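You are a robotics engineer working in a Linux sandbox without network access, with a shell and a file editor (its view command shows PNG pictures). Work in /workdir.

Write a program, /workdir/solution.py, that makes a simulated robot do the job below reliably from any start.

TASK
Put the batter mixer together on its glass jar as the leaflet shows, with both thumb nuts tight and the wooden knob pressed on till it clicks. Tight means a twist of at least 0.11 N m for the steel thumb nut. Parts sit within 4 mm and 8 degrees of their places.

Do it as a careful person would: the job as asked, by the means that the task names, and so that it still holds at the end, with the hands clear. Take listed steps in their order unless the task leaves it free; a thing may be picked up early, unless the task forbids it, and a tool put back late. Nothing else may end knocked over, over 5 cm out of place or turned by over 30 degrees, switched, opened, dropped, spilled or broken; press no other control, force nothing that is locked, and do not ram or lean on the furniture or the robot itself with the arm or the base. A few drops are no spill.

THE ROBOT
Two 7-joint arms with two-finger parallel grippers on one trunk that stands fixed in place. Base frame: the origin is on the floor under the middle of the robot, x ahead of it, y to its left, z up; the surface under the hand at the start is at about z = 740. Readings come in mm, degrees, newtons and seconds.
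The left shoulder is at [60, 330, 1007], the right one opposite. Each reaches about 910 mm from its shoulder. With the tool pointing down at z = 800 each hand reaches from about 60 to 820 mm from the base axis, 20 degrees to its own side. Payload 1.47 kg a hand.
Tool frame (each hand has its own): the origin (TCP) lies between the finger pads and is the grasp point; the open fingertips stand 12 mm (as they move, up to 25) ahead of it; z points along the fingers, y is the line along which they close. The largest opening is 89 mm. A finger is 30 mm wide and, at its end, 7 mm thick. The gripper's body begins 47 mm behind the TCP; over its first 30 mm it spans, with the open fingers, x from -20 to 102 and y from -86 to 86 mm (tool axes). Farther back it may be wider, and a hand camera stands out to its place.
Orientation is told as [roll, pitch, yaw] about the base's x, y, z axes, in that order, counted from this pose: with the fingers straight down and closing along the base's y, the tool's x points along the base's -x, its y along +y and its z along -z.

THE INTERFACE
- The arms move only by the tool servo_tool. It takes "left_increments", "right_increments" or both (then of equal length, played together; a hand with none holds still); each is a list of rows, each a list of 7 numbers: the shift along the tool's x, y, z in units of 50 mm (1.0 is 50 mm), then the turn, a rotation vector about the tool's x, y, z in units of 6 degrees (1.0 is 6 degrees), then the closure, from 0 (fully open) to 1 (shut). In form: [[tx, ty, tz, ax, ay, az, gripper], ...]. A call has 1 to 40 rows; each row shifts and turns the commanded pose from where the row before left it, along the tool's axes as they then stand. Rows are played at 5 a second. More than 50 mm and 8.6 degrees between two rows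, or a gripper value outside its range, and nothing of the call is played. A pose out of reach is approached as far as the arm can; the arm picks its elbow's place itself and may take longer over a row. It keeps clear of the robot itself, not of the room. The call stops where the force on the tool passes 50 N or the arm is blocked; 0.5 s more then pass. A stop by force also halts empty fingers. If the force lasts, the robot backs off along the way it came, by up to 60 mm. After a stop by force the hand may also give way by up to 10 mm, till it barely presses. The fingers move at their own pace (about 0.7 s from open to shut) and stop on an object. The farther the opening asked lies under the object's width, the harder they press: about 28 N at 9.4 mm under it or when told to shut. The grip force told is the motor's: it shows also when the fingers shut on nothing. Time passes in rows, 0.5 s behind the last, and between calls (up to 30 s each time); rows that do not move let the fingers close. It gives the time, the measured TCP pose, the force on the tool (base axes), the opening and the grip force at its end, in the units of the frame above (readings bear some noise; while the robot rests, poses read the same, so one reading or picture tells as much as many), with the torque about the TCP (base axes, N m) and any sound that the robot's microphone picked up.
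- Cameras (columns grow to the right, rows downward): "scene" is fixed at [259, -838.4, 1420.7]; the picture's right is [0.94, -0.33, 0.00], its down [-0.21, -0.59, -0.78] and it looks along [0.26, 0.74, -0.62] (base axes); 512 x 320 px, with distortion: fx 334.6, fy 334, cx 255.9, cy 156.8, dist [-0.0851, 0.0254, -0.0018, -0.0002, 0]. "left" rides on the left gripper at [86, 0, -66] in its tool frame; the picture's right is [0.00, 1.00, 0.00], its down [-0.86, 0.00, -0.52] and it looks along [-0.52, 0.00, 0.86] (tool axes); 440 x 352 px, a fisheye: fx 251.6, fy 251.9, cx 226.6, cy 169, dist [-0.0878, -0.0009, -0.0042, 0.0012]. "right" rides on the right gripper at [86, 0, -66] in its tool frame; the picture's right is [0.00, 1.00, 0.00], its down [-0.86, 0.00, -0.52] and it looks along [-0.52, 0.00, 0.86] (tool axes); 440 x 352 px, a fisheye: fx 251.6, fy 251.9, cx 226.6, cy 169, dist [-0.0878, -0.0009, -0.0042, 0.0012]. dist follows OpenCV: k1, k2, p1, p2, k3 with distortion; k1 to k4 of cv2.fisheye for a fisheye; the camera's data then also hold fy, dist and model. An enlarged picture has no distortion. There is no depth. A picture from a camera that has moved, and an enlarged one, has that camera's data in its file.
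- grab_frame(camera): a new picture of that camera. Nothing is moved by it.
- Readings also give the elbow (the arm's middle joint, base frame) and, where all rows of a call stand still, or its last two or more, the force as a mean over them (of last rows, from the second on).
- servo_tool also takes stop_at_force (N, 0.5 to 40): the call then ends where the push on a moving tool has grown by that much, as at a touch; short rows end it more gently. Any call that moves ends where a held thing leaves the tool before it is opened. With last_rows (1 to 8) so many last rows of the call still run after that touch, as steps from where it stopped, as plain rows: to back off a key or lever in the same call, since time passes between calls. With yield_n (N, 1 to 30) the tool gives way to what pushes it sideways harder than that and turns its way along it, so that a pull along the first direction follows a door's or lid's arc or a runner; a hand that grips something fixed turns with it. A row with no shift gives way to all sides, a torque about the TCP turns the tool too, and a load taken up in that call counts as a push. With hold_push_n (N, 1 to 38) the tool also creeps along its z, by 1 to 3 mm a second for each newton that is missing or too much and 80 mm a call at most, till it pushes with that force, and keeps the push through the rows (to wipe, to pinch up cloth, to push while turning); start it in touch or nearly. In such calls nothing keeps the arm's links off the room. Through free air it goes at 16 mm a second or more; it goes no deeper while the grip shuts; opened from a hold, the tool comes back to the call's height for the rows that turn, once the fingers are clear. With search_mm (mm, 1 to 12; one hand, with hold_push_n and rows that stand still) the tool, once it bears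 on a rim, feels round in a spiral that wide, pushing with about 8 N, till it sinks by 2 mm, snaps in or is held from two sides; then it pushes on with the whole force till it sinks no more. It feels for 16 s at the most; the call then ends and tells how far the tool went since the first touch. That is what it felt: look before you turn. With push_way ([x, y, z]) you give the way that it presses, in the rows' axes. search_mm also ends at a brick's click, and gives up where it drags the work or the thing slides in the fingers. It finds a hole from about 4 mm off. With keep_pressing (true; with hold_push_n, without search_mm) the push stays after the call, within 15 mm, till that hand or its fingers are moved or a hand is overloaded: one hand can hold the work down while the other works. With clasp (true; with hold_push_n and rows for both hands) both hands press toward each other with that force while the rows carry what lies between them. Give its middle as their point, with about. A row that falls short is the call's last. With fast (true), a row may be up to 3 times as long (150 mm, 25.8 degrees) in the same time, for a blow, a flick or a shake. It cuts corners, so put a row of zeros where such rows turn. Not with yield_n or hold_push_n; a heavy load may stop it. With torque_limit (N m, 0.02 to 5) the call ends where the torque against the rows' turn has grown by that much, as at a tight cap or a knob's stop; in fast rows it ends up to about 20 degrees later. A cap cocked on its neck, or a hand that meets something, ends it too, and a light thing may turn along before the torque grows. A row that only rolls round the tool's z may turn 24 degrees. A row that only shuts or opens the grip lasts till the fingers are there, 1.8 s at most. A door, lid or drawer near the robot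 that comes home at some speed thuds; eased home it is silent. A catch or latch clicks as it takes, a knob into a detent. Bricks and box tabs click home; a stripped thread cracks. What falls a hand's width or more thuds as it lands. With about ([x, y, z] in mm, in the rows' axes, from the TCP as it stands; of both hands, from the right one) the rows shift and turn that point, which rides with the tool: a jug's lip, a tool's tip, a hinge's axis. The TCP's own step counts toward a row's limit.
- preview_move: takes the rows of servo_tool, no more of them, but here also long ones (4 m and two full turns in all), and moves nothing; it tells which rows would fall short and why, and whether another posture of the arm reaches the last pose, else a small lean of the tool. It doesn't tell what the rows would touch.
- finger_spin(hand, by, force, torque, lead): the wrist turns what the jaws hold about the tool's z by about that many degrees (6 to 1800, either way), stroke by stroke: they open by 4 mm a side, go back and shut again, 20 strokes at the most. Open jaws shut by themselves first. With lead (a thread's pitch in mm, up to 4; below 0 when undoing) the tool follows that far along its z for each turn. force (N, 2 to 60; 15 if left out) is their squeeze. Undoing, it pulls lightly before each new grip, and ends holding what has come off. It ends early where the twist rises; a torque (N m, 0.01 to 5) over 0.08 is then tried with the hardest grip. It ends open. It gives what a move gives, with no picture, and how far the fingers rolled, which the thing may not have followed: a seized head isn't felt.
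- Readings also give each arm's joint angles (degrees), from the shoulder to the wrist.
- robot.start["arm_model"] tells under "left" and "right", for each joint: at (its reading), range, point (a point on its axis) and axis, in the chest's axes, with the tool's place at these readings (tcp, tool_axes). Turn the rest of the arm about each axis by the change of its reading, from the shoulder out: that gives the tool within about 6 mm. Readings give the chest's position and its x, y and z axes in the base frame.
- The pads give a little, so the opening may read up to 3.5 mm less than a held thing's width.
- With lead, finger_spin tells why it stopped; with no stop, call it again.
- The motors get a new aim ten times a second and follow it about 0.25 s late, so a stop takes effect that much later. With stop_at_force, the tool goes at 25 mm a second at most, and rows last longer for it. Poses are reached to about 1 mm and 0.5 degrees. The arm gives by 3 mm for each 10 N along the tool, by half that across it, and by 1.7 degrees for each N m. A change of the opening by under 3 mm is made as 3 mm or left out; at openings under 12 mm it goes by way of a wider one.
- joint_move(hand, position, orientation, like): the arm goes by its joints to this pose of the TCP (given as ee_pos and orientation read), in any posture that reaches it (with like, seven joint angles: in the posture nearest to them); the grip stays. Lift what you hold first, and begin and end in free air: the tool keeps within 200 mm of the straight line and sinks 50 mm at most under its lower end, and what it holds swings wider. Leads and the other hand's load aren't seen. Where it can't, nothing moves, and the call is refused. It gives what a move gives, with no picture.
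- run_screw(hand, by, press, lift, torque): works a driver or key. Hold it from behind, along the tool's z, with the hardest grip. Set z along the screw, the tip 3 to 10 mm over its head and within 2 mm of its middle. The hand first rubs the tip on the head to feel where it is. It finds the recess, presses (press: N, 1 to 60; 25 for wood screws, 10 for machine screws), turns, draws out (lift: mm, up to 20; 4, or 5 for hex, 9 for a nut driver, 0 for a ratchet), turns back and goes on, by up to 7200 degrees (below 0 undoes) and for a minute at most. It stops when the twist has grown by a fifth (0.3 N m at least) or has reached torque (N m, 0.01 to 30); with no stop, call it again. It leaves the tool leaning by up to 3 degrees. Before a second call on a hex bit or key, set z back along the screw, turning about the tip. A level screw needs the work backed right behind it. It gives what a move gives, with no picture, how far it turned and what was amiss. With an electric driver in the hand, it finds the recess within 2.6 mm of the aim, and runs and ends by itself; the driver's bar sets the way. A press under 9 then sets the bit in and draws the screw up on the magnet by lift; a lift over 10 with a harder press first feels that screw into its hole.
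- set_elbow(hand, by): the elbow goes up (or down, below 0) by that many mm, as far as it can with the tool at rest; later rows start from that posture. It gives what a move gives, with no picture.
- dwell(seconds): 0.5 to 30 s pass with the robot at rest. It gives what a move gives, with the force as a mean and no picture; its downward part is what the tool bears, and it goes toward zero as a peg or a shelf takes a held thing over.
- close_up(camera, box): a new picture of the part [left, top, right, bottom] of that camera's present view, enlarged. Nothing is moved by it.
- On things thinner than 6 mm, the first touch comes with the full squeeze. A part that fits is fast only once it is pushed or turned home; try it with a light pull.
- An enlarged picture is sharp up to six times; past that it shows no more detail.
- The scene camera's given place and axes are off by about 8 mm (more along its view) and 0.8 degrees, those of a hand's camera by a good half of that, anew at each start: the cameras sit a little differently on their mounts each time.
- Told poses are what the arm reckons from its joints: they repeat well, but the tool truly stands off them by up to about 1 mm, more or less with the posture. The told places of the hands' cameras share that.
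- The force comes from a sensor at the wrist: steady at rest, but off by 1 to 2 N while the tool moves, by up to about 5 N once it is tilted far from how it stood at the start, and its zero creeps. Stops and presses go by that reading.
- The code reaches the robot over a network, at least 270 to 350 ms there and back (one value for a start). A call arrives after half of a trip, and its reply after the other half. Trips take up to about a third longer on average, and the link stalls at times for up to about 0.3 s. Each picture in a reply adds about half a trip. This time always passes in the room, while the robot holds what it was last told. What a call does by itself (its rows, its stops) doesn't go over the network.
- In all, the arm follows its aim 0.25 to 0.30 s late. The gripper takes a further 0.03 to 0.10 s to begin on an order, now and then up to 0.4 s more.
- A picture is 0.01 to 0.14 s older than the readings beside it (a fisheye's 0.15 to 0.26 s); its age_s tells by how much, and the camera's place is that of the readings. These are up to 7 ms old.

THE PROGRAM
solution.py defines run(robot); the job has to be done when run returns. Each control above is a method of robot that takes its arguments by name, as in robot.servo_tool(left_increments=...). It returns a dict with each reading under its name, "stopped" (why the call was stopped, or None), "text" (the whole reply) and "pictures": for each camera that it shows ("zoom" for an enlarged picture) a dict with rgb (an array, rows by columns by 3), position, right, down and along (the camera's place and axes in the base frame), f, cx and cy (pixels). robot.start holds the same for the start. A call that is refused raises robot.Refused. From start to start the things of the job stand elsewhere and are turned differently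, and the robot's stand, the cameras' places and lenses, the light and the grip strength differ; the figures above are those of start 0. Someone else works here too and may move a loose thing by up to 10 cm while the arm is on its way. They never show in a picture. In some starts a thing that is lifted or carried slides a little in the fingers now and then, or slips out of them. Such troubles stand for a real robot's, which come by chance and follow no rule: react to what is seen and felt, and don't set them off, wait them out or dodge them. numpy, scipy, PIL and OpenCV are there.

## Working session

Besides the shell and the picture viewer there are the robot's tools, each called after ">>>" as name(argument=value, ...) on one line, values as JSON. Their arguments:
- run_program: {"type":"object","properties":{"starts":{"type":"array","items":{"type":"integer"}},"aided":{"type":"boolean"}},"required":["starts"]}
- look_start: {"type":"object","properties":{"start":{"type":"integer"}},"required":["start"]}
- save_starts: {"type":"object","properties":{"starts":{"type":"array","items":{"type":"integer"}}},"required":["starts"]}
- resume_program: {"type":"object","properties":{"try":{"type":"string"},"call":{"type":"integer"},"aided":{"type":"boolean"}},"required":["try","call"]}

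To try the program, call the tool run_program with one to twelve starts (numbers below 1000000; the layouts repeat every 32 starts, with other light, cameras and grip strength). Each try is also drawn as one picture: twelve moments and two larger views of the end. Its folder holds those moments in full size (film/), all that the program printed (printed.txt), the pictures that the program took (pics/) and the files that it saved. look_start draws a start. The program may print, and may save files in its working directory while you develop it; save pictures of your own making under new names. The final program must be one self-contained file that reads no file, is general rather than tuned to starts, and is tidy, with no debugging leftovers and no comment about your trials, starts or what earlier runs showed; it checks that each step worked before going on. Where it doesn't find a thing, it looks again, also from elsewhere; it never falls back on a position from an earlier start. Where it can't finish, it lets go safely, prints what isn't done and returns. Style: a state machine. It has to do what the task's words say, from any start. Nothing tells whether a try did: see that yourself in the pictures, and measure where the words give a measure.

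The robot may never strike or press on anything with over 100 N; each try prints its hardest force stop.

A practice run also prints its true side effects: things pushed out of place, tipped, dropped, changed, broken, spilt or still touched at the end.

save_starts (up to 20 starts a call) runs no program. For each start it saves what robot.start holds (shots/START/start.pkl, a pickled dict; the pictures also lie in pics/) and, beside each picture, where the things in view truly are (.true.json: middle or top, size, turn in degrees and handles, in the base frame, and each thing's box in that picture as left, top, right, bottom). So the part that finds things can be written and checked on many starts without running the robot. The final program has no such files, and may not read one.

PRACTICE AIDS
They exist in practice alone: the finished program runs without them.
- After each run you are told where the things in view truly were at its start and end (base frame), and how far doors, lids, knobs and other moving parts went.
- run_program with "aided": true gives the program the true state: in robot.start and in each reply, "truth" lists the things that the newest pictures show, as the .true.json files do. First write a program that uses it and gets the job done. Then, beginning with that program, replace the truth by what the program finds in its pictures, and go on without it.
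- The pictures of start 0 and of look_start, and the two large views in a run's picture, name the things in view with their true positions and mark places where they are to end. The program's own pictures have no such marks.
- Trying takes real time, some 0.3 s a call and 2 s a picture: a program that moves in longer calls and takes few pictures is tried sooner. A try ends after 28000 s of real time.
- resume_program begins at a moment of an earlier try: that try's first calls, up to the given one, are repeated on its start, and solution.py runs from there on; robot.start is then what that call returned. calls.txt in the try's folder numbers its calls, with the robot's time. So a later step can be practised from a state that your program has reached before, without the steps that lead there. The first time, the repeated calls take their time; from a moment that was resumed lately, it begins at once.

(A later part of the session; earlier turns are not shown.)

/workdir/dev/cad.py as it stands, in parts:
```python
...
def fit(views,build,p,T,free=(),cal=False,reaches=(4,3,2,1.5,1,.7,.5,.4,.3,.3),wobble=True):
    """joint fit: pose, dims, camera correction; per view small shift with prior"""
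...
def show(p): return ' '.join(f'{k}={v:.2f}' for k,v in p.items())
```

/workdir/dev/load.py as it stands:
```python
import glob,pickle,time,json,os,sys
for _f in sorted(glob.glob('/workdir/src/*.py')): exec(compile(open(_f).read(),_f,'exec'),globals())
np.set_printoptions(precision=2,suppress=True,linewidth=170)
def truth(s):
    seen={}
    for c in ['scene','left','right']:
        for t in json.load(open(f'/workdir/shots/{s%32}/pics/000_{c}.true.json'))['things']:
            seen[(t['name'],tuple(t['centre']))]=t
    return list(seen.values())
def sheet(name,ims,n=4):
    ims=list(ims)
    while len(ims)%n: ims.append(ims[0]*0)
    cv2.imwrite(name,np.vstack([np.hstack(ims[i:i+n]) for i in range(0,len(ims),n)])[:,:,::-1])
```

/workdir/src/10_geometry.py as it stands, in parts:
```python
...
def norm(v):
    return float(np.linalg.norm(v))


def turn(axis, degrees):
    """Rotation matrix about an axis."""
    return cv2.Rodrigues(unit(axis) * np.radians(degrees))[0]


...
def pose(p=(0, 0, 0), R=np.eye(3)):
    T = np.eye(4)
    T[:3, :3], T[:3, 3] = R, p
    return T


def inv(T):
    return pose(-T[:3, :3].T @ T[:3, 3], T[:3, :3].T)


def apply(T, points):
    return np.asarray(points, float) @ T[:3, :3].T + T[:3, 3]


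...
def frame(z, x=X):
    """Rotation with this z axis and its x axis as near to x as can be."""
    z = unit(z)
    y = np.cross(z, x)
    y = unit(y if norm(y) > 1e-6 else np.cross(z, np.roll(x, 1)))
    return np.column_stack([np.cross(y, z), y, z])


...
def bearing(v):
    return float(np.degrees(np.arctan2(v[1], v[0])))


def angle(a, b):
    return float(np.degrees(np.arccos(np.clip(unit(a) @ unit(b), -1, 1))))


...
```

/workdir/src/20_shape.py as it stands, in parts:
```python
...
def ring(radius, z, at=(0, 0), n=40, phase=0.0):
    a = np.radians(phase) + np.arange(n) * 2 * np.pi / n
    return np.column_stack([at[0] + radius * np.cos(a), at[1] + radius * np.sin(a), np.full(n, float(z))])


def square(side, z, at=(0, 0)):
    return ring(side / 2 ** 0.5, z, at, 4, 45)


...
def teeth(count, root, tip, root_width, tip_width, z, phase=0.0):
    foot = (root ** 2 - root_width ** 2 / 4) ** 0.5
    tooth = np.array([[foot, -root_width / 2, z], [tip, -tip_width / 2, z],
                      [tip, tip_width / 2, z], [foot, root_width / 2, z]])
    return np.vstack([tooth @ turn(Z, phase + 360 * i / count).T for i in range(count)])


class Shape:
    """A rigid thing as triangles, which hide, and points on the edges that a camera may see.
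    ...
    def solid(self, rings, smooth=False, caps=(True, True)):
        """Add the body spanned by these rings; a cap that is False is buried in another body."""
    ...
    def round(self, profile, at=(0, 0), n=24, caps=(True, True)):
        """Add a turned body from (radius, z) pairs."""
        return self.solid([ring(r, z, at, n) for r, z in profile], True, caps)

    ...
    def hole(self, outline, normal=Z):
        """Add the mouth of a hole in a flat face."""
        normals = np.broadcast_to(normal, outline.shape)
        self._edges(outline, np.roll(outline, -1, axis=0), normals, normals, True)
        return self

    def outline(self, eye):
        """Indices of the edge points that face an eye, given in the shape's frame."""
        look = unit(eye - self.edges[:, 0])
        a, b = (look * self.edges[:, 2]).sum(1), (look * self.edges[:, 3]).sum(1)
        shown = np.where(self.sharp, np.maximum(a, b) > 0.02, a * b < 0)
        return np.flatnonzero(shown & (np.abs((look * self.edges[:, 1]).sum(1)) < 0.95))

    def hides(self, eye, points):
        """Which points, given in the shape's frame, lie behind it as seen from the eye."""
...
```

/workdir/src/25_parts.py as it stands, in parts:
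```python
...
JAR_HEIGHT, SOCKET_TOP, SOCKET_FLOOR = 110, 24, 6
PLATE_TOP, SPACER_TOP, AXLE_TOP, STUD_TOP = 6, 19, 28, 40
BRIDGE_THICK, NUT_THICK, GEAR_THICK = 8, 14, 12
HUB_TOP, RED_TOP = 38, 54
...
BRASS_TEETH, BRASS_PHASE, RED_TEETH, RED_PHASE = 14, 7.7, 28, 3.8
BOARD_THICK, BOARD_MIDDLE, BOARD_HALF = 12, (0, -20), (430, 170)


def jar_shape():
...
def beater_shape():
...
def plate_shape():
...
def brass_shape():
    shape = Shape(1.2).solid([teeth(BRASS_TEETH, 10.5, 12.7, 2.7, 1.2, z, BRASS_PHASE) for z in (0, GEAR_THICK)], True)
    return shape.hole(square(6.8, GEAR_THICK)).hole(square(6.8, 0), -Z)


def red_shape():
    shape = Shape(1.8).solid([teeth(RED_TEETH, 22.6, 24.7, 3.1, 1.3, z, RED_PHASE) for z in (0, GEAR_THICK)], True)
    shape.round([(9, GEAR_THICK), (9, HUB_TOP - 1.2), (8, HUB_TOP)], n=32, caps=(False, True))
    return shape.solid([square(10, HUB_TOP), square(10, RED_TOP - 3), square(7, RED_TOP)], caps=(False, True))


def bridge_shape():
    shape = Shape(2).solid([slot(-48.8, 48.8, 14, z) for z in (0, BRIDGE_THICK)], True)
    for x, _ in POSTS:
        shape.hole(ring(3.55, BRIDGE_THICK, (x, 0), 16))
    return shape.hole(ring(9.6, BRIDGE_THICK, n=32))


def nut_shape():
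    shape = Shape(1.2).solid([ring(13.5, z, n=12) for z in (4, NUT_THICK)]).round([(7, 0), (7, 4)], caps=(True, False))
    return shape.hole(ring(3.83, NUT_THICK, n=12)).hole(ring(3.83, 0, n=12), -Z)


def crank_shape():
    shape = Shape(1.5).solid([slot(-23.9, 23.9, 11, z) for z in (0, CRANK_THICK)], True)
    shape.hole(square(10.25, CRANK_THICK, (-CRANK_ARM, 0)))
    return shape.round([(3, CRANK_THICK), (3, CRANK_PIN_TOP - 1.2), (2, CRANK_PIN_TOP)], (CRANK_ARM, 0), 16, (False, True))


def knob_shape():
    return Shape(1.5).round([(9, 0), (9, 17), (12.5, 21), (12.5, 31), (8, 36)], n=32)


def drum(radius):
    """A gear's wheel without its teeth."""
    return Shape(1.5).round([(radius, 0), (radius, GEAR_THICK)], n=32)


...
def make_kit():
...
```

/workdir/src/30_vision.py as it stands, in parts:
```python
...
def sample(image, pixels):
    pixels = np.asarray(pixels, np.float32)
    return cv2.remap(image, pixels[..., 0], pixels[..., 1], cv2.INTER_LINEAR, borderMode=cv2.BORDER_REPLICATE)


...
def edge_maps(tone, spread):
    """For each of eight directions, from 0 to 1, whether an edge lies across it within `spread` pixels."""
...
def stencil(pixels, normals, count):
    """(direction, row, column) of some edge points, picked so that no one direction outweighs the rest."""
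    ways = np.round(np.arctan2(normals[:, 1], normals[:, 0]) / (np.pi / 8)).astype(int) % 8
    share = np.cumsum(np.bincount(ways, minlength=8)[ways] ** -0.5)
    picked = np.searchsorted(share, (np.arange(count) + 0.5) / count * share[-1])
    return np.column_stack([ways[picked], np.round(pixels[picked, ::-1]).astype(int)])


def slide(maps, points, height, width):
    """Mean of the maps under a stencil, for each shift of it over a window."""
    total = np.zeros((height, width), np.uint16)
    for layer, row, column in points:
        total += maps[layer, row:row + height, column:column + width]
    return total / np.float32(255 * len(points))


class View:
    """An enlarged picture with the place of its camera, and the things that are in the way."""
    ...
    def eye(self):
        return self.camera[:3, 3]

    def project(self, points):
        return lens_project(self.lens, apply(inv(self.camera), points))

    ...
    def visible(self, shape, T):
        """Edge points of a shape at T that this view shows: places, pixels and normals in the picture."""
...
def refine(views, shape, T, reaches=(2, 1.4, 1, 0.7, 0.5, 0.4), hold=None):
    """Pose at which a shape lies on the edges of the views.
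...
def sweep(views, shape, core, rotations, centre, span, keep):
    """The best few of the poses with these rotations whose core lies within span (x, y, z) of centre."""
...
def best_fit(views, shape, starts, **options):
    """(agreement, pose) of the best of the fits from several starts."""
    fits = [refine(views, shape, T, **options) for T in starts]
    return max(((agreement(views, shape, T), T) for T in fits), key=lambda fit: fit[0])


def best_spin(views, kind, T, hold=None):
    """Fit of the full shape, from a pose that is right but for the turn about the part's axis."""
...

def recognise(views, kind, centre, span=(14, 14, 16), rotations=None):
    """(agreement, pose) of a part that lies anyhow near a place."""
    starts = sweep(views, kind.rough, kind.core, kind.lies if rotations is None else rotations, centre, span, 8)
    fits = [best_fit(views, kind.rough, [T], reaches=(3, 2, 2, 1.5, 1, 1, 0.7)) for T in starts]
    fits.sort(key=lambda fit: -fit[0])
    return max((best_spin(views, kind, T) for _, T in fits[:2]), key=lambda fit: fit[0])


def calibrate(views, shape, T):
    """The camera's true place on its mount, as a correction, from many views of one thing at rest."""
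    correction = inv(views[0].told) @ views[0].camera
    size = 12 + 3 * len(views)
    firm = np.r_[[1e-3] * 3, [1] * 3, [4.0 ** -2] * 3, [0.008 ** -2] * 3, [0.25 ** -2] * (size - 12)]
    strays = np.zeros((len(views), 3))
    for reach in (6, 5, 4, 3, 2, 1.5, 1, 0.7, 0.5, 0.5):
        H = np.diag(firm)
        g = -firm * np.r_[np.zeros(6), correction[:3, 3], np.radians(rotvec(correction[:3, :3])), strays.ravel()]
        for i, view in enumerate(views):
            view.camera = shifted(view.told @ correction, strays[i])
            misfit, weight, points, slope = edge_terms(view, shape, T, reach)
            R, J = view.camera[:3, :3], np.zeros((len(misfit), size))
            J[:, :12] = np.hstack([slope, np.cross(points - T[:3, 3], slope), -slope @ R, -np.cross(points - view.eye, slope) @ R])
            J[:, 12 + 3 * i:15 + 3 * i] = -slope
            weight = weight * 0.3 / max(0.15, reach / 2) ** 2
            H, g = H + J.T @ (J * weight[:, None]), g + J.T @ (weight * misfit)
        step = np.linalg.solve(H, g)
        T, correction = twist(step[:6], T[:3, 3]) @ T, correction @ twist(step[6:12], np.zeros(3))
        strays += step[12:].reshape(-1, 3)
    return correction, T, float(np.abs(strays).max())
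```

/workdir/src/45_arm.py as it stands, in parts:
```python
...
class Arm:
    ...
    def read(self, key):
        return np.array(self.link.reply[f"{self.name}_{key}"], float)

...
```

```bash
cd /workdir && cat > dev/t_rec.py <<'EOF'
exec(open('/workdir/dev/load.py').read())
K=make_kit()
out,mounts=pickle.load(open('runs/007_start0/out.pkl','rb'))
D=pickle.load(open('dev/D0.pkl','rb'))
NM={'jar':'jar','beater':'beater','plate':'plate','brass':'brass gear','red':'red gear','bridge':'bridge','nut':'thumb nut','crank':'crank','knob':'knob'}
def draw(v,shape,T,col=(255,0,0),im=None):
    im=v.rgb.copy() if im is None else im
    for u in v.visible(shape,T)[1]: im[int(round(u[1])),int(round(u[0]))]=col
    return im
h,n='left','plate'
V=[View(p,h,np.eye(4)) for hh,nn,t,p,tool in out if (hh,nn)==(h,n)];t=[t for hh,nn,t,p,tool in out if (hh,nn)==(h,n)][0]
k=K[n]
for T in sweep(V[:1],k.rough,k.core,k.lies,np.array([454,204,762.]),(14,14,16),8): print(T[:3,3],bearing(T[:3,0]))
ims=[]
for h,n in dict.fromkeys((o[0],o[1]) for o in out):
    V=[View(p,h,D[h]) for hh,nn,t,p,tool in out if (hh,nn)==(h,n)];t=[t for hh,nn,t,p,tool in out if (hh,nn)==(h,n)][0]
    k=K[NM[n]]
    if len(V)<3: continue
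    for pair in((0,1),(1,2),(0,len(V)-1)):
        t0=time.time();a,T=recognise([V[i] for i in pair],k,np.array([*t['centre'][:2],762.])+[4,-5,0])
        print(h,n,pair,'%.2f'%a,apply(T,k.core),'tilt %.1f'%angle(T[:3,2],Z),'zb %.1f xb %.1f'%(bearing(T[:3,2]),bearing(T[:3,0])),t['centre'],t['yaw'],t['tilt'],'%.1fs'%(time.time()-t0))
        if pair==(1,2): ims+=[draw(V[1],k.shape,T)]
sheet('dev/m.png',ims,4)
EOF
python3 dev/t_rec.py
```

```text
[454.   202.35 741.16] 149.99999999985
[454.   202.35 741.16] 143.999999999856
[454.   202.35 741.16] 155.99999999984396
[454.   202.35 741.16] 137.99999999986198
[454.   202.35 741.16] 161.999999999838
[452.35 202.35 741.16] 167.999999999832
[454.   200.7  741.16] 131.999999999868
[454.   202.35 741.16] 119.99999999987998
left plate (0, 1) 0.75 [454.27 202.29 763.12] tilt 0.1 zb 6.3 xb 150.3 [454.0, 204.0, 775.0] 150.0 0 0.4s
left plate (1, 2) 0.74 [454.25 202.39 763.34] tilt 0.1 zb -15.6 xb 150.3 [454.0, 204.0, 775.0] 150.0 0 0.4s
left plate (0, 9) 0.76 [454.26 202.36 763.09] tilt 0.1 zb 81.1 xb 150.3 [454.0, 204.0, 775.0] 150.0 0 0.3s
left beater (0, 1) 0.55 [600.04 110.29 771.67] tilt 107.0 zb -179.6 xb 2.2 [600.0, 112.0, 771.0] -89.0 106 1.1s
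left beater (1, 2) 0.57 [600.   110.15 771.36] tilt 107.0 zb -179.7 xb 0.7 [600.0, 112.0, 771.0] -89.0 106 1.1s
left beater (0, 5) 0.51 [600.21 110.35 771.1 ] tilt 106.5 zb -179.5 xb 2.3 [600.0, 112.0, 771.0] -89.0 106 1.1s
left crank (0, 1) 0.71 [396.24   0.73 761.35] tilt 0.5 zb 3.8 xb -178.0 [396.0, 2.0, 767.0] -178.0 0 0.3s
left crank (1, 2) 0.76 [396.31   0.36 760.15] tilt 0.1 zb -47.9 xb -177.9 [396.0, 2.0, 767.0] -178.0 0 0.3s
left crank (0, 5) 0.81 [395.92   0.76 760.3 ] tilt 0.3 zb -76.1 xb -177.9 [396.0, 2.0, 767.0] -178.0 0 0.4s
right bridge (0, 1) 0.90 [ 569.62 -281.08  763.78] tilt 0.2 zb -19.0 xb 90.0 [570.0, -280.0, 764.0] -90.0 0 0.2s
right bridge (1, 2) 0.91 [ 569.64 -281.    763.86] tilt 0.5 zb 10.3 xb 90.1 [570.0, -280.0, 764.0] -90.0 0 0.2s
right bridge (0, 9) 0.90 [ 569.52 -280.99  763.58] tilt 0.4 zb 174.2 xb 90.1 [570.0, -280.0, 764.0] -90.0 0 0.2s
right brass (0, 1) 0.19 [ 628.35 -327.99  754.58] tilt 13.7 zb 33.1 xb 146.6 [629.0, -327.0, 758.0] 141.0 0 0.4s
right brass (1, 2) 0.21 [ 628.31 -327.88  754.25] tilt 4.1 zb -161.6 xb 32.7 [629.0, -327.0, 758.0] 141.0 0 0.4s
right brass (0, 5) 0.24 [ 628.53 -328.9   757.96] tilt 7.5 zb 169.9 xb 43.8 [629.0, -327.0, 758.0] 141.0 0 0.4s
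right red (0, 1) 0.63 [ 579.61 -392.97  761.53] tilt 0.3 zb -170.9 xb 63.9 [580.0, -392.0, 779.0] -116.0 0 0.6s
right red (1, 2) 0.60 [ 579.42 -393.11  761.28] tilt 0.3 zb 32.8 xb 63.7 [580.0, -392.0, 779.0] -116.0 0 0.6s
right red (0, 5) 0.83 [ 579.41 -393.01  761.22] tilt 0.1 zb 108.9 xb 63.8 [580.0, -392.0, 779.0] -116.0 0 0.6s
right nut (0, 1) 0.81 [ 547.44 -496.24  759.5 ] tilt 0.5 zb 132.2 xb -145.3 [548.0, -495.0, 759.0] 65.0 0 0.3s
right nut (1, 2) 0.81 [ 547.41 -496.    760.26] tilt 0.4 zb 93.7 xb -55.3 [548.0, -495.0, 759.0] 65.0 0 0.4s
right nut (0, 5) 0.88 [ 547.37 -496.24  760.55] tilt 0.2 zb -27.2 xb 35.0 [548.0, -495.0, 759.0] 65.0 0 0.3s
right knob (0, 1) 0.74 [ 486.12 -347.41  765.21] tilt 79.6 zb -143.4 xb 178.7 [488.0, -345.0, 764.0] 107.0 80 0.3s
right knob (1, 2) 0.73 [ 485.96 -347.61  764.45] tilt 79.7 zb -143.6 xb -120.4 [488.0, -345.0, 764.0] 107.0 80 0.3s
right knob (0, 5) 0.75 [ 486.14 -347.47  763.98] tilt 79.8 zb -143.5 xb -154.3 [488.0, -345.0, 764.0] 107.0 80 0.3s
right jar (0, 1) 0.76 [564.65 -80.85 763.87] tilt 0.0 zb 12.4 xb -89.9 [565.0, -80.0, 807.0] -90.0 0 0.3s
right jar (1, 2) 0.74 [564.5  -81.01 763.8 ] tilt 0.0 zb -6.7 xb -89.9 [565.0, -80.0, 807.0] -90.0 0 0.3s
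right jar (0, 3) 0.60 [564.58 -81.03 764.31] tilt 0.1 zb 12.6 xb -89.9 [565.0, -80.0, 807.0] -90.0 0 0.3s
```

View /workdir/dev/m.png

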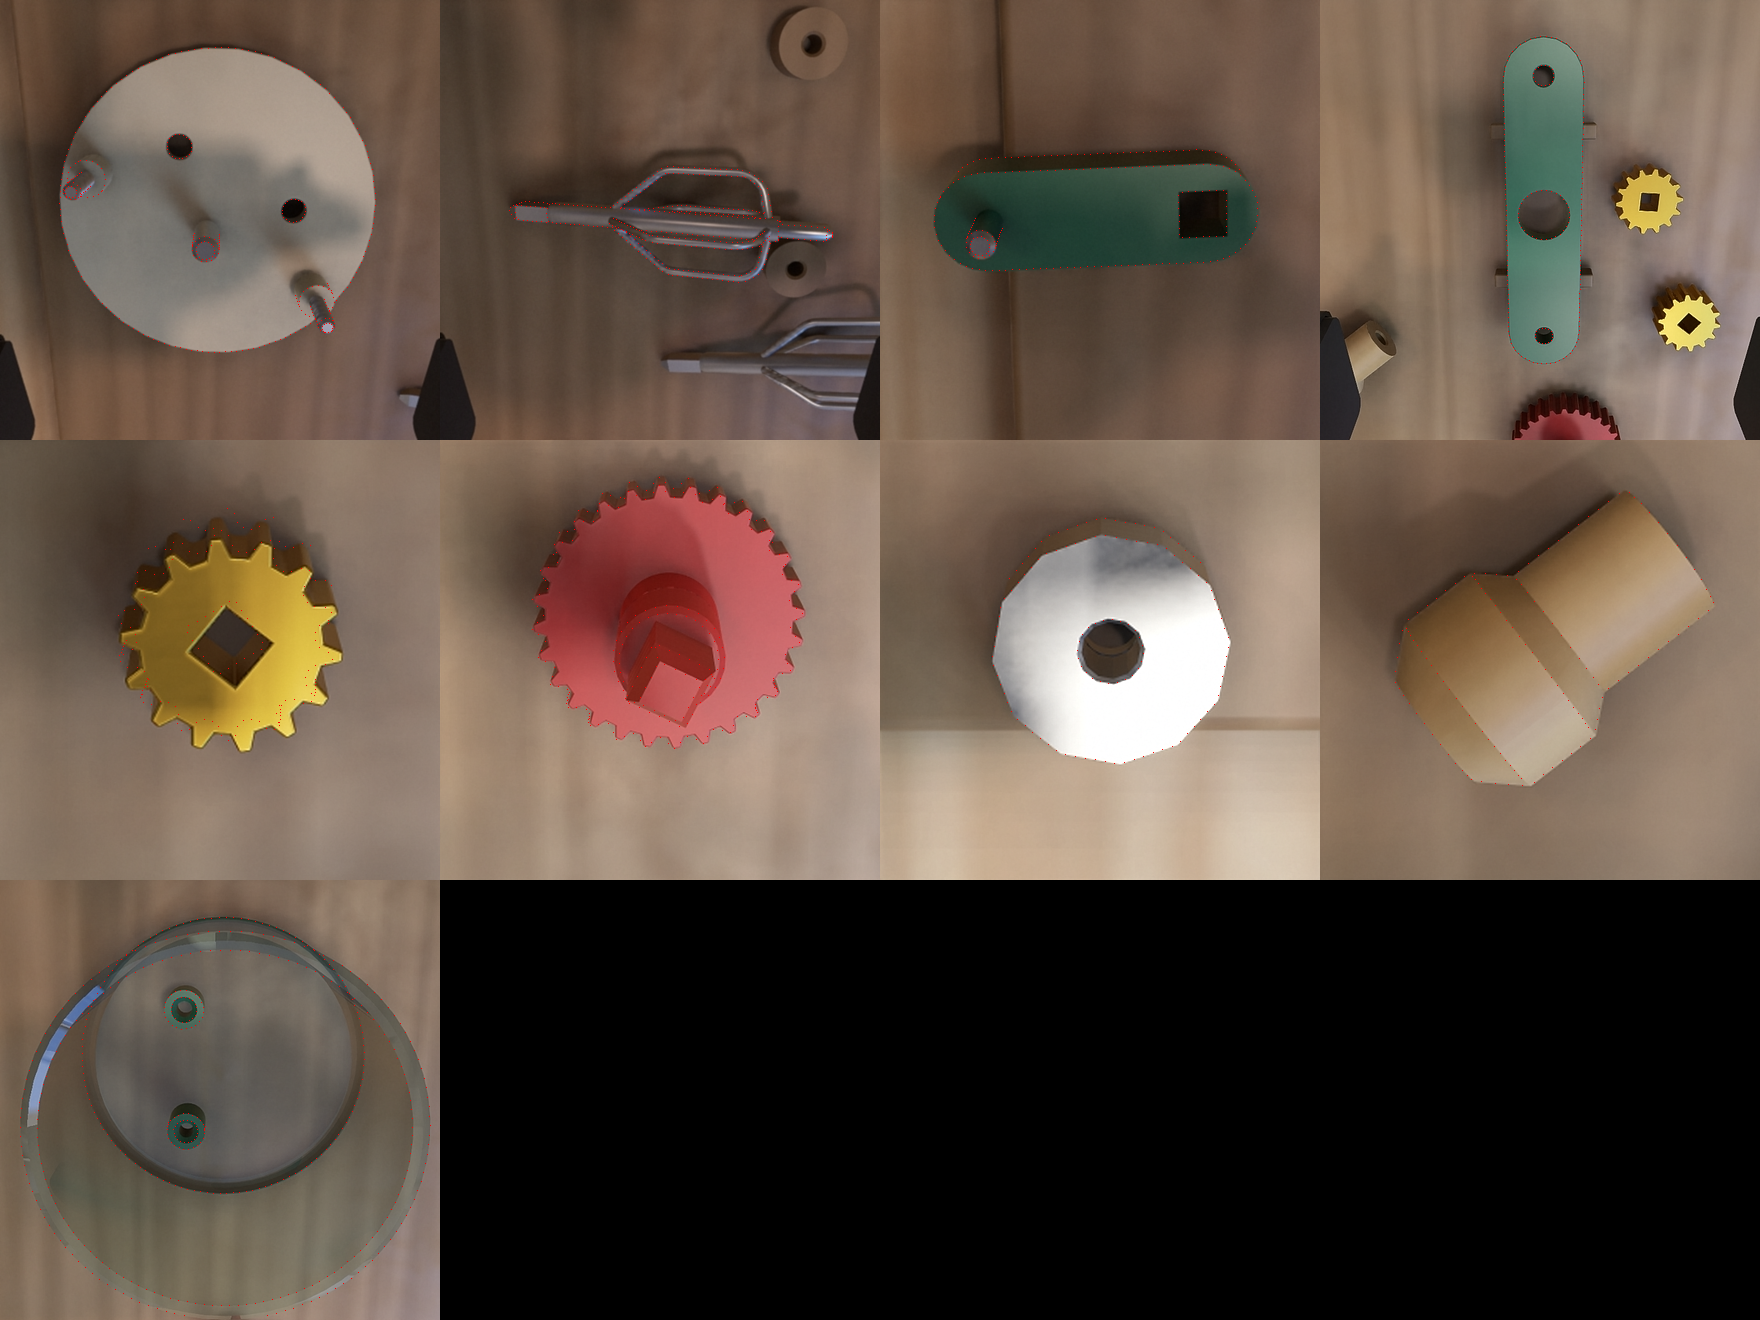

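```bash
cd /workdir && cat > dev/t_leaf.py <<'EOF'
exec(open('/workdir/dev/cad.py').read())
S=set()
for s in range(32):
    for t in truth(s):
        if 'leaf' in t['name'] or 'board' in t['name']: S.add((t['name'],tuple(t['size']),t['tilt'],tuple(t['foot_top_z'])))
print(S)
d=pickle.load(open('runs/008_start52/out.pkl','rb'))
print([t for t in d['truth'] if 'leaf' in t['name']])
ims=[]
for s in (52,47):
  d=pickle.load(open(f'runs/008_start{s}/out.pkl','rb'))
  ims+=[p['rgb'] for h,tile,p,tool in d['tiles'] if tile[0]==765 and abs(tile[1])<300]+[p['rgb'] for h,tile,p,tool in d['tiles'] if tile==(515,250)]
sheet('dev/m.png',ims,4)
# stand
out,mounts=pickle.load(open('runs/007_start0/out.pkl','rb'));D=pickle.load(open('dev/D0.pkl','rb'))
V=[View(p,hh,D[hh]) for hh,nn,t,p,tool in out if nn=='beater']
def B(p): return Shape(1).round([(p['r'],0),(p['r'],p['h'])],n=32).hole(ring(p['hr'],p['h'],n=24))
p,T,_,W,rs=fit(V,B,dict(r=12,h=16,hr=4),pose([655,99,752]),free=('r','h','hr'),wobble=False);print(show(p),T[:3,3],rs)
EOF
python3 dev/t_leaf.py
```

```text
{('oak parts board', (860.0, 340.0, 28.0), 0, (740.0, 768.0)), ('leaflet', (420.0, 193.0, 265.0), 0, (740.0, 1005.0))}
[{'name': 'leaflet', 'centre': [713.0, -167.0, 873.0], 'size': [420.0, 193.0, 265.0], 'yaw': -89.0, 'tilt': 0, 'foot_top_z': [740.0, 1005.0]}]
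r=12.09 h=16.44 hr=4.63 [655.13  99.66 751.41] [0.27 0.24 0.2  0.24 0.17 0.18]
```

View /workdir/dev/m.png

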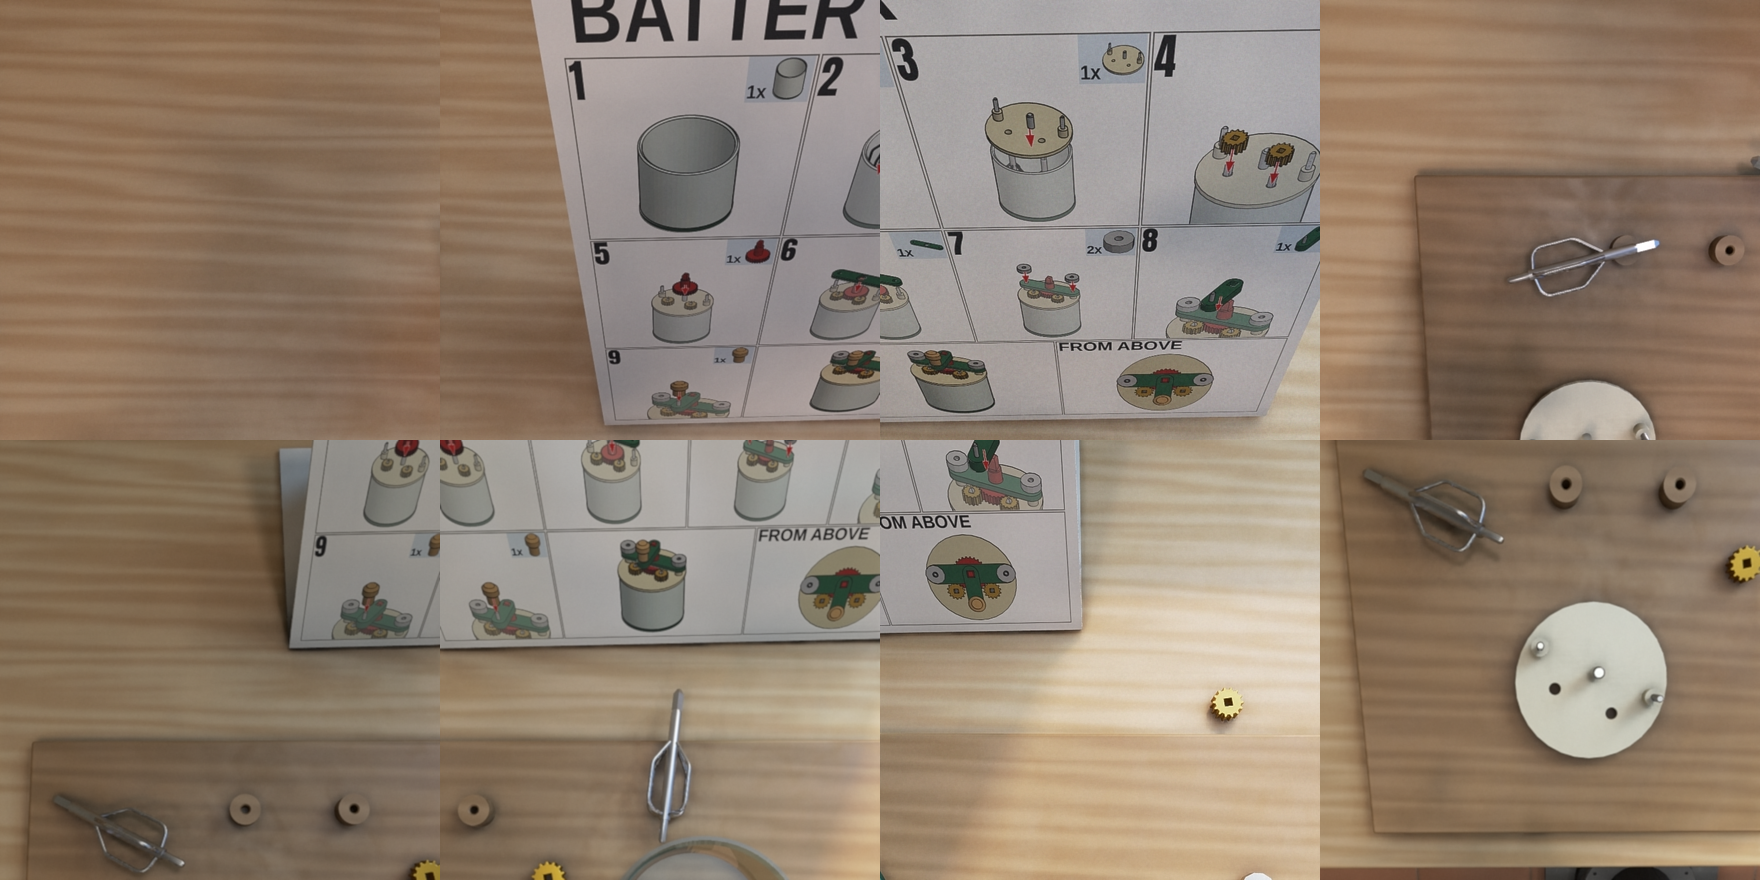

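```bash
cd /workdir && cat > src/00_head.py <<'EOF'
import functools
import itertools

import cv2
import numpy as np
from scipy.spatial import cKDTree
from scipy.spatial.transform import Rotation


EOF
python3 - <<'EOF'
import re
p='/workdir/src/25_parts.py';s=open(p).read()
s=s.replace('''BOARD_THICK, BOARD_MIDDLE, BOARD_HALF = 12, (0, -20), (430, 170)
''','''BOARD_THICK, BOARD_HALF = 12, np.array([170, 430])
LEAFLET_WIDTH, LEAFLET_HEIGHT, LEAFLET_LEAN = 420, 297, 27
''')
i=s.index('def drum(')
s=s[:i]+'''def stand_shape():
    return Shape(1.5).round([(12, 0), (12, 16)], n=32).hole(ring(4.6, 16, n=16))


def rails_shape():
    """The two rails on which the bridge is laid out, in the bridge's frame."""
    shape = Shape(2)
    for x in (-28, 28):
        shape.solid([square(1, z) * [5, 36, 1] + [x, 0, 0] for z in (-8, 0)])
    return shape


def drum(radius):
    """A gear's wheel without its teeth."""
    return Shape(1.5).round([(radius, 0), (radius, GEAR_THICK)], n=32)


def attitudes(tilts, bearings, spins=(0,)):
    """Rotations that tip z by each tilt towards each of so many bearings, after each spin about z."""
    return [turn(Z, 360 * i / bearings) @ turn(Y, tilt) @ turn(Z, spin)
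            for tilt in tilts for i in range(bearings if tilt % 180 else 1) for spin in spins]


class Kind:
    """What is known of one kind of part.

    core: height of its middle on its own axis. lies: the ways in which it is looked for.
    plain: its shape as seen from afar. phases, spins: turns about its axis for a first and a last fit.
    bulk: points that its edges leave out.
    """

    def __init__(self, name, shape, colour, core, lies, plain=None, phases=(0,), spins=(0,), bulk=()):
        self.name, self.shape, self.colour, self.lies = name, shape, colour, lies
        self.plain, self.phases, self.spins = plain or shape, phases, spins
        self.core = np.array([0.0, 0.0, core])
        points = np.vstack([shape.edges[:, 0], *bulk])
        self.cloud = points[np.unique(np.round(points / 2.5), axis=0, return_index=True)[1]]
        self.radius = float(np.linalg.norm(self.cloud - self.core, axis=1).max())


@functools.cache
def kit():
    level = attitudes([0], 1, range(0, 360, 6))
    any_side = attitudes([0, 180], 1) + attitudes([20, 160], 8) + attitudes([40, 60, 80, 100, 120, 140], 18)
    one_side = attitudes([0], 1) + attitudes([20], 8) + attitudes([40, 60, 85], 18)
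    brass_pitch, red_pitch = 360 / BRASS_TEETH, 360 / RED_TEETH
    kinds = [
        Kind("jar", jar_shape(), "green", 12, level, bulk=[ring(61, z, n=64) for z in range(15, JAR_HEIGHT, 8)]),
        Kind("plate", plate_shape(), "grey", 6, level,
             bulk=[ring(r, PLATE_TOP, n=r) for r in range(8, 60, 8)] + [ring(55, -5.5)]),
        Kind("red gear", red_shape(), "red", 9, one_side, drum(23.7).round([(9, GEAR_THICK), (9, HUB_TOP)]),
             np.arange(3) * red_pitch / 3, np.arange(7) * red_pitch),
        Kind("bridge", bridge_shape(), "green", 4, level[:30]),
        Kind("crank", crank_shape(), "green", 9,
             [turn(Z, yaw) @ turn(Y, tilt) for yaw in range(0, 360, 10) for tilt in (0, 22, -22)]),
        Kind("brass gear", brass_shape(), "yellow", 6, one_side, drum(12),
             np.arange(4) * brass_pitch / 4, np.arange(7) * brass_pitch),
        Kind("beater", beater_shape(), "grey", 63, attitudes([92, 106], 72, (0, 45)), spins=range(0, 90, 15)),
        Kind("thumb nut", nut_shape(), "grey", 8, any_side, spins=range(0, 30, 6)),
        Kind("stand", stand_shape(), "wood", 12, level[:1]),
        Kind("knob", knob_shape(), "wood", 20,
             attitudes([0, 180], 1) + attitudes([25], 8) + attitudes([50, 80, 110], 24)),
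        Kind("rails", rails_shape(), None, -4, ()),
    ]
    return {kind.name: kind for kind in kinds}


'''
open(p,'w').write(s)
p='/workdir/src/30_vision.py';s=open(p).read()
i=s.index('def recognise(');j=s.index('def calibrate(')
s=s[:i]+'''def recognise(views, kind, centre, span=(14, 14, 16), rotations=None):
    """(agreement, pose) of a part that lies anyhow near a place."""
    rotations = [R @ turn(Z, phase) for R in (kind.lies if rotations is None else rotations) for phase in kind.phases]
    starts = sweep(views, kind.shape, kind.core, rotations, centre, span, 8)
    fits = [best_fit(views, kind.shape, [T], reaches=(3, 2, 2, 1.5, 1, 1, 0.7)) for T in starts]
    fits.sort(key=lambda fit: -fit[0])
    return max((best_spin(views, kind, T) for _, T in fits[:2]), key=lambda fit: fit[0])


'''+s[j:]
s=s.replace('''def calibrate(views, shape, T):
    """The camera's true place on its mount, as a correction, from many views of one thing at rest."""
    correction = inv(views[0].told) @ views[0].camera
''','''def calibrate(views, kind, seen):
    """The camera's true place on its mount, as a correction, from many views of one thing at rest.

    seen: the pose that the thing seems to have in each view.
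    """
    shape, T, correction = kind.shape, seen[0], inv(views[0].told) @ views[0].camera
''').replace('''    strays = np.zeros((len(views), 3))
    for reach in (6, 5, 4, 3, 2, 1.5, 1, 0.7, 0.5, 0.5):''','''    strays = np.array([apply(T, kind.core) - apply(S, kind.core) for S in seen])
    for reach in (2, 2, 1.5, 1, 0.7, 0.5, 0.5, 0.4):''')
open(p,'w').write(s.rstrip()+'\n\n\n')
for f in('10_geometry','20_shape'):
    p=f'/workdir/src/{f}.py';s=open(p).read();open(p,'w').write(s.rstrip()+'\n\n\n')
EOF
cat > src/35_survey.py <<'EOF'
# ---------------------------------------------------------------- the table from above

MAP_CORNER, MAP_SIZE, MAP_PAD = np.array([110.0, -660.0]), (800, 1320), 80
TILE_HALF = 160


def ramp(value, low, high):
    return np.clip((value - low) / (high - low), 0, 1)


def colour_evidence(colour, tone, wood):
    """From 0 to 1, how well each pixel has that colour, judged against the wood's."""
    red, yellow = tone[..., 1] - wood[1], tone[..., 2] - wood[2]
    not_green = ramp(red, -0.45, -0.3)
    if colour == "red":
        return ramp(red - 0.3 * np.maximum(yellow, 0), 0.12, 0.35)
    if colour == "green":
        return ramp(-red, 0.25, 0.45)
    if colour == "yellow":
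        return ramp(yellow - 1.2 * red, 0.12, 0.4) * not_green
    if colour == "grey":
        return ramp(-yellow, 0.06, 0.22) * not_green * ramp(-red, -0.1, 0)
    return ramp(yellow, -0.25, -0.1) * ramp(-np.abs(red), -0.25, -0.15) * ramp(-yellow, -0.6, -0.4)


def map_xy():
    """The xy of the map's cells. It has a cell a millimetre, rows along x."""
    return np.moveaxis(np.mgrid[:MAP_SIZE[0], :MAP_SIZE[1]], 0, -1) + MAP_CORNER


def near(xy, points, distance):
    """Which of the places xy lie within a distance of some points, seen from above."""
    away = cKDTree(points[:, :2]).query(xy, distance_upper_bound=distance)[0]
    return np.isfinite(away)


@functools.cache
def top_stencils(kind):
    """For each way that a part may lie: its edge points from above, points inside it and points round it."""
    stencils = []
    for R in kind.lies:
        shape, T = kind.plain, pose(-R @ kind.core, R)
        eye = apply(inv(T), [0.01, 0.02, 400])
        edges = shape.edges[shape.outline(eye)]
        edges = edges[~shape.hides(eye, edges[:, 0])]
        points, along = apply(T, edges[:, 0]), edges[:, 1] @ R.T
        low = np.abs(points[:, 2]) < 24
        parts = [stencil(points[low][:, [1, 0]] + MAP_PAD, along[low][:, :2] * [1, -1], 60)]
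        body = np.zeros((2 * MAP_PAD, 2 * MAP_PAD), np.uint8)
        for corners in np.round(apply(T, shape.triangles)[..., [1, 0]] + MAP_PAD).astype(np.int32):
            cv2.fillConvexPoly(body, corners, 1)
        depth, away = cv2.distanceTransform(body, cv2.DIST_L2, 3), cv2.distanceTransform(1 - body, cv2.DIST_L2, 3)
        for layer, cells, count in ((8, depth > 2, 20), (9, (away > 7) & (away < 9), 10)):
            cells = np.argwhere(cells)
            cells = cells[np.linspace(0, len(cells) - 1, count).astype(int)]
            parts.append(np.column_stack([np.full(count, layer), cells]))
        stencils.append(parts)
    return stencils


class Survey:
    """Pictures of the table, each of the tile round an (x, y), and where in them things seem to lie."""

    def __init__(self, views, table):
        self.views, self.table = views, table
        self.level = table + 22
        self.wood = {name: np.median([np.median(view.tone[::8, ::8], axis=(0, 1))
                                      for view in views.values() if view.name == name], axis=0)
                     for name in {view.name for view in views.values()}}

    def flats(self, z):
        """For each tile: its view, its slice of the map, its tones at that height and which of them it shows."""
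        for tile, view in self.views.items():
            low = np.maximum(np.array(tile) - TILE_HALF - MAP_CORNER, 0).astype(int)
            high = np.minimum(np.array(tile) + TILE_HALF - MAP_CORNER, MAP_SIZE).astype(int)
            part = np.s_[low[0]:high[0], low[1]:high[1]]
            xy = np.moveaxis(np.mgrid[part], 0, -1) + MAP_CORNER
            pixels = view.project(np.dstack([xy, np.full(xy.shape[:2], z)]))
            yield view, part, sample(view.tone, pixels), view.inside(pixels, 1)

    def colour_map(self, colour, z):
        evidence = np.zeros(MAP_SIZE, np.float32)
        for view, part, tone, seen in self.flats(z):
            evidence[part] = np.maximum(evidence[part], colour_evidence(colour, tone, self.wood[view.name]) * seen)
        return evidence

    def edge_map(self, z, spread):
        edges = np.zeros((8, *MAP_SIZE), np.float32)
        for _, part, tone, seen in self.flats(z):
            edges[(slice(None), *part)] = np.maximum(edges[(slice(None), *part)], edge_maps(tone, spread) * seen)
        return edges

    @functools.cached_property
    def edges(self):
        return self.edge_map(self.level, 1)

    def spots(self, kind, allowed):
        """The places where a kind of part may lie, as (score, xy, rotation), the likeliest first."""
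        colour = self.colour_map(kind.colour, self.level)
        maps = np.concatenate([self.edges, [cv2.dilate(colour, np.ones((3, 3))), 1 - colour * (kind.colour != "wood")]])
        maps = np.pad((maps * 255).astype(np.uint8), ((0, 0), (MAP_PAD, MAP_PAD), (MAP_PAD, MAP_PAD)))
        left, top, width, height = cv2.boundingRect(allowed.astype(np.uint8))
        best, which = np.zeros((height, width), np.float32), np.zeros((height, width), int)
        for i, parts in enumerate(top_stencils(kind)):
            edge, inside, around = (slide(maps[:, top:, left:], points, height, width) for points in parts)
            score = edge * (0.3 + 0.7 * inside) * (0.6 + 0.4 * around)
            which[score > best] = i
            best = np.maximum(best, score)
        best *= allowed[top:top + height, left:left + width]
        while best.max() > 0:
            row, column = np.unravel_index(best.argmax(), best.shape)
            yield float(best[row, column]), MAP_CORNER + [top + row, left + column], kind.lies[which[row, column]]
            cv2.circle(best, (int(column), int(row)), int(max(20, 0.55 * kind.radius)), 0, -1)

    def board(self, jar):
        """Pose of the top of the board on which the jar stands."""
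        top = self.table + BOARD_THICK
        shape, reach = Shape(8).hole(square(2, 0) * [*BOARD_HALF, 1]), 140
        pad = int(norm(BOARD_HALF)) + reach
        maps = np.pad((self.edge_map(top, 3) * 255).astype(np.uint8), ((0, 0), (pad, pad), (pad, pad)))
        found = []
        for yaw in np.arange(-15, 15.1, 0.5):
            R = turn(Z, yaw)
            cells = (shape.edges[:, 0] @ R.T)[:, :2] + jar[:2] - MAP_CORNER + pad - reach
            points = stencil(cells[:, ::-1], (shape.edges[:, 1] @ R.T)[:, :2] * [1, -1], 250)
            score = cv2.GaussianBlur(slide(maps, points, 2 * reach, 2 * reach), (0, 0), 2)
            shift = np.array(np.unravel_index(score.argmax(), score.shape)) - reach
            found.append((score.max(), pose([*(jar[:2] + shift), top], R)))
        T = max(found, key=lambda f: f[0])[1]
        return refine(list(self.views.values()), shape, T, (4, 3, 2, 1.5), (T, [5, 5, 0.1, 0.01, 0.01, 1]))

    def leaflet(self, board):
        """Pose of the leaflet behind the board, from the middle of its lower edge with x up the sheet, or None."""
        paper = (self.colour_map("grey", self.table) > 0.5).astype(np.uint8)
        paper = cv2.morphologyEx(paper, cv2.MORPH_OPEN, np.ones((13, 13)))
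        local = (map_xy() - board[:2, 3]) @ board[:2, :2]
        paper[(local[..., 0] < BOARD_HALF[0] - 20) | (np.abs(local[..., 1]) > BOARD_HALF[1])] = 0
        count, labels, stats, _ = cv2.connectedComponentsWithStats(paper)
        wide = [i for i in range(1, count) if stats[i, cv2.CC_STAT_WIDTH] > 150]
        if not wide:
            return None
        hull = cv2.convexHull(np.argwhere(np.isin(labels, wide)).astype(np.int32))
        hull = cv2.approxPolyDP(hull, 5, True)[:, 0] + MAP_CORNER
        sides = [(a, b) for a, b in zip(hull, np.roll(hull, -1, axis=0)) if abs(b[1] - a[1]) > 150]
        if not sides:
            return None
        a, b = sorted(min(sides, key=lambda side: side[0][0] + side[1][0]), key=lambda end: end[1])
        T = pose([*(a + b) / 2, self.table], turn(Z, bearing(b - a) - 90) @ turn(Y, LEAFLET_LEAN - 90))
        grid = np.array([[[up, along, 0] for up in range(5, 80, 5)] for along in range(-450, 451)])
        white = np.zeros(grid.shape[:2])
        for view in self.views.values():
            pixels = view.project(apply(T, grid))
            evidence = colour_evidence("grey", sample(view.tone, pixels), self.wood[view.name])
            white = np.maximum(white, evidence * view.inside(pixels))
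        T = T @ pose([0, np.convolve(white.mean(1), np.ones(LEAFLET_WIDTH), "same").argmax() - 450, 0])
        shape = Shape(6).hole((square(1, 0) + [0.5, 0, 0]) * [LEAFLET_HEIGHT, LEAFLET_WIDTH, 1])
        return refine(list(self.views.values()), shape, T, (10, 8, 6, 4, 3, 2), (T, [3, 20, 6, 2, 0.3, 1]))


EOF
cat > dev/t_det.py <<'EOF'
exec(open('/workdir/dev/load.py').read())
t0=time.time();K=kit();print('kit',time.time()-t0)
NM={'jar':'jar','beater':'beater','plate':'plate','brass gear':'brass','red gear':'red','bridge':'bridge','thumb nut':'nut','crank':'green crank','knob':'knob','stand':'stand'}
CNT={'beater':2,'brass gear':2,'thumb nut':2,'stand':2}
for f in sys.argv[1:]:
    d=pickle.load(open(f+'/out.pkl','rb'));t0=time.time()
    S=Survey({tile:View(p,h,np.eye(4)) for h,tile,p,tool in d['tiles']},740)
    xy=map_xy();line=f[-8:]
    allowed=(xy[...,0]<760)&(xy[...,0]>280)&(abs(xy[...,1])<400)
    for n,k in K.items():
        if n=='rails': continue
        tt=[t['centre'][:2] for t in d['truth'] if NM[n] in t['name']]
        if n=='stand': tt=[J+[90,180],J+[90,265]]
        sp=list(itertools.islice(S.spots(k,allowed),CNT.get(n,1)+1))
        es=[min(norm(s[1]-t) for t in tt) for s in sp]
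        bad=any(e>14 for e in es[:-1])
        line+=f" | {'**' if bad else ''}{n[:5]} "+','.join(f'{s[0]*100:.0f}'+(f'({e:.0f})' if bad else '') for s,e in zip(sp,es))
        if n=='jar':
            J=sp[0][1];B=S.board(J);loc=(xy-B[:2,3])@B[:2,:2]
            line+=f' B{np.round(B[:2,3]-[t for t in d["truth"] if "board" in t["name"]][0]["centre"][:2])},{bearing(B[:3,0]):.1f}'
            allowed=(abs(loc[...,1])<540)&(loc[...,0]>-220)&(loc[...,0]<320)
            L=S.leaflet(B)
            lt=[t for t in d['truth'] if 'leaf' in t['name']]
            if L is not None:
                l=(xy-L[:2,3])@turn(Z,bearing(L[:3,1])-90)[:2,:2]
                allowed&=~((l[...,0]>-8)&(abs(l[...,1])<230+l[...,0]*.6))
                if lt:
                    t=lt[0];R=turn(Z,t['yaw']);e=apply(inv(pose(t['centre'],R)),L[:3,3])+[0,96.5,133];line+=f' L{np.round(e)},{bearing(L[:3,1])-180-t["yaw"]:.1f},{angle(L[:3,0],Z):.1f}'
            else: line+=' **NOLEAF'
        for s in sp[:-1]:
            if s[0]>.3: allowed&=~near(xy,apply(pose([*s[1],0]-s[2]@k.core,s[2]),k.cloud),6)
    print(line,f'{time.time()-t0:.0f}s')
EOF
python3 dev/t_det.py runs/008_start*; python3 dev/t_rec.py 2>&1 | tail -3; sed -i 's/make_kit()/kit()/; s/k.rough/k.shape/' dev/t_rec.py;  python3 dev/t_rec.py | grep -E "brass|red"
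```

```text
kit 0.17806720733642578
_start45 | jar 43,30 B[ 0. -3.],0.6 L[ 5.  4. -5.],1.0,27.0 | plate 60,35 | red g 84,26 | bridg 45,39 | crank 77,54 | brass 86,86,28 | beate 84,75,52 | thumb 77,58,58 | **stand 82(9),61(387),59(11) | **knob 65(237),64(313) 12s
_start46 | jar 68,28 B[ 3. -3.],-0.4 L[1. 3. 4.],0.3,27.1 | plate 72,39 | red g 85,23 | bridg 71,38 | crank 79,65 | brass 88,87,45 | beate 73,65,45 | thumb 86,80,55 | **stand 80(11),61(389),58(380) | knob 68,64 10s
_start47 | jar 49,29 B[-0.  2.],0.1 L[-7. -2.  4.],0.7,27.0 | plate 80,31 | red g 87,40 | bridg 66,35 | crank 80,50 | brass 89,85,31 | beate 71,63,43 | thumb 81,75,55 | stand 79,77,71 | knob 75,72 9s
_start48 | jar 60,31 B[ 0. -0.],0.6 L[-4.  1.  0.],0.3,27.0 | plate 62,28 | red g 84,32 | bridg 60,35 | crank 79,55 | brass 87,82,37 | beate 83,68,50 | **thumb 87(5),65(350),56(619) | stand 81,67,59 | **knob 66(358),65(135) 9s
_start52 | jar 81,33 B[-5.  1.],0.5 L[-3. -4.  0.],1.2,27.1 | plate 73,41 | red g 77,47 | bridg 83,35 | crank 76,62 | brass 86,80,33 | beate 79,66,45 | thumb 89,86,53 | **stand 83(7),62(393),55(444) | knob 61,52 9s
_start55 | jar 73,26 B[-5. -5.],0.4 L[ 5. -5. -5.],0.1,27.0 | plate 54,44 | red g 82,20 | bridg 63,35 | crank 82,72 | brass 89,86,32 | beate 76,66,48 | thumb 81,65,53 | stand 73,70,62 | **knob 70(246),57(403) 10s
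    K=make_kit()
      ^^^^^^^^
NameError: name 'make_kit' is not defined
right brass (0, 1) 0.88 [ 628.55 -328.07  758.31] tilt 0.4 zb -82.9 xb 141.3 [629.0, -327.0, 758.0] 141.0 0 0.6s
right brass (1, 2) 0.83 [ 628.41 -327.97  758.8 ] tilt 0.2 zb -1.5 xb 141.2 [629.0, -327.0, 758.0] 141.0 0 0.7s
right brass (0, 5) 0.76 [ 628.45 -328.13  758.07] tilt 1.1 zb 0.6 xb 141.4 [629.0, -327.0, 758.0] 141.0 0 0.7s
right red (0, 1) 0.66 [ 579.65 -393.07  761.2 ] tilt 0.4 zb 158.9 xb 63.8 [580.0, -392.0, 779.0] -116.0 0 1.0s
right red (1, 2) 0.61 [ 579.58 -393.07  761.19] tilt 0.1 zb 127.3 xb 63.7 [580.0, -392.0, 779.0] -116.0 0 1.0s
right red (0, 5) 0.83 [ 579.41 -393.03  761.24] tilt 0.1 zb 109.3 xb 63.8 [580.0, -392.0, 779.0] -116.0 0 1.1s
```

```bash
cd /workdir && cat > dev/t_det2.py <<'EOF'
exec(open('/workdir/dev/load.py').read())
K=kit();ims=[]
NM={'jar':'jar','beater':'beater','plate':'plate','brass gear':'brass','red gear':'red','bridge':'bridge','thumb nut':'nut','crank':'green crank','knob':'knob','stand':'stand'}
CNT={'beater':2,'brass gear':2,'thumb nut':2,'stand':2}
for f in sys.argv[1:]:
    d=pickle.load(open(f+'/out.pkl','rb'));t0=time.time()
    S=Survey({tile:View(p,h,np.eye(4)) for h,tile,p,tool in d['tiles']},740)
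    xy=map_xy()
    allowed=(xy[...,0]<760)&(xy[...,0]>280)&(abs(xy[...,1])<400)
    for n,k in K.items():
        if n=='rails': continue
        tt=[t['centre'][:2] for t in d['truth'] if NM[n] in t['name']]
        if n=='stand': tt=[J+[90,180],J+[90,265]]
        sp=list(itertools.islice(S.spots(k,allowed),6))
        if n=='jar':
            J=sp[0][1];B=S.board(J);loc=(xy-B[:2,3])@B[:2,:2]
            allowed=(abs(loc[...,1])<540)&(loc[...,0]>-220)&(loc[...,0]<320)
            L=S.leaflet(B)
            l=(xy-L[:2,3])@turn(Z,bearing(L[:3,1])-90)[:2,:2]
            allowed&=~((l[...,0]>-8)&(abs(l[...,1])<230+l[...,0]*.6))
        if n in('thumb nut','knob'):
          for sc,p,R in sp:
            tile=min(S.views,key=lambda t:np.abs(p-t).max());v=S.views[tile];c=np.array([*p,762.])
            a,T=recognise([v],k,c,(8,8,0))
            u=v.project(c);im=cv2.resize(cv2.getRectSubPix(v.rgb,(80,80),tuple(u)),(150,150),interpolation=cv2.INTER_CUBIC)
            ok=min(norm(p-t) for t in tt)<14
            cv2.putText(im,f'{sc*100:.0f} {a*100:.0f}',(2,16),0,.6,(0,255,0) if ok else (255,0,0),2);ims.append(im)
        for s in sp[:CNT.get(n,1)]:
            if min(norm(s[1]-t) for t in tt)<14: allowed&=~near(xy,apply(pose([*s[1],0]-s[2]@k.core,s[2]),k.cloud),6)
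sheet('dev/m.png',ims,12)
EOF
python3 dev/t_det2.py runs/008_start*
```

```text
(no output)
```

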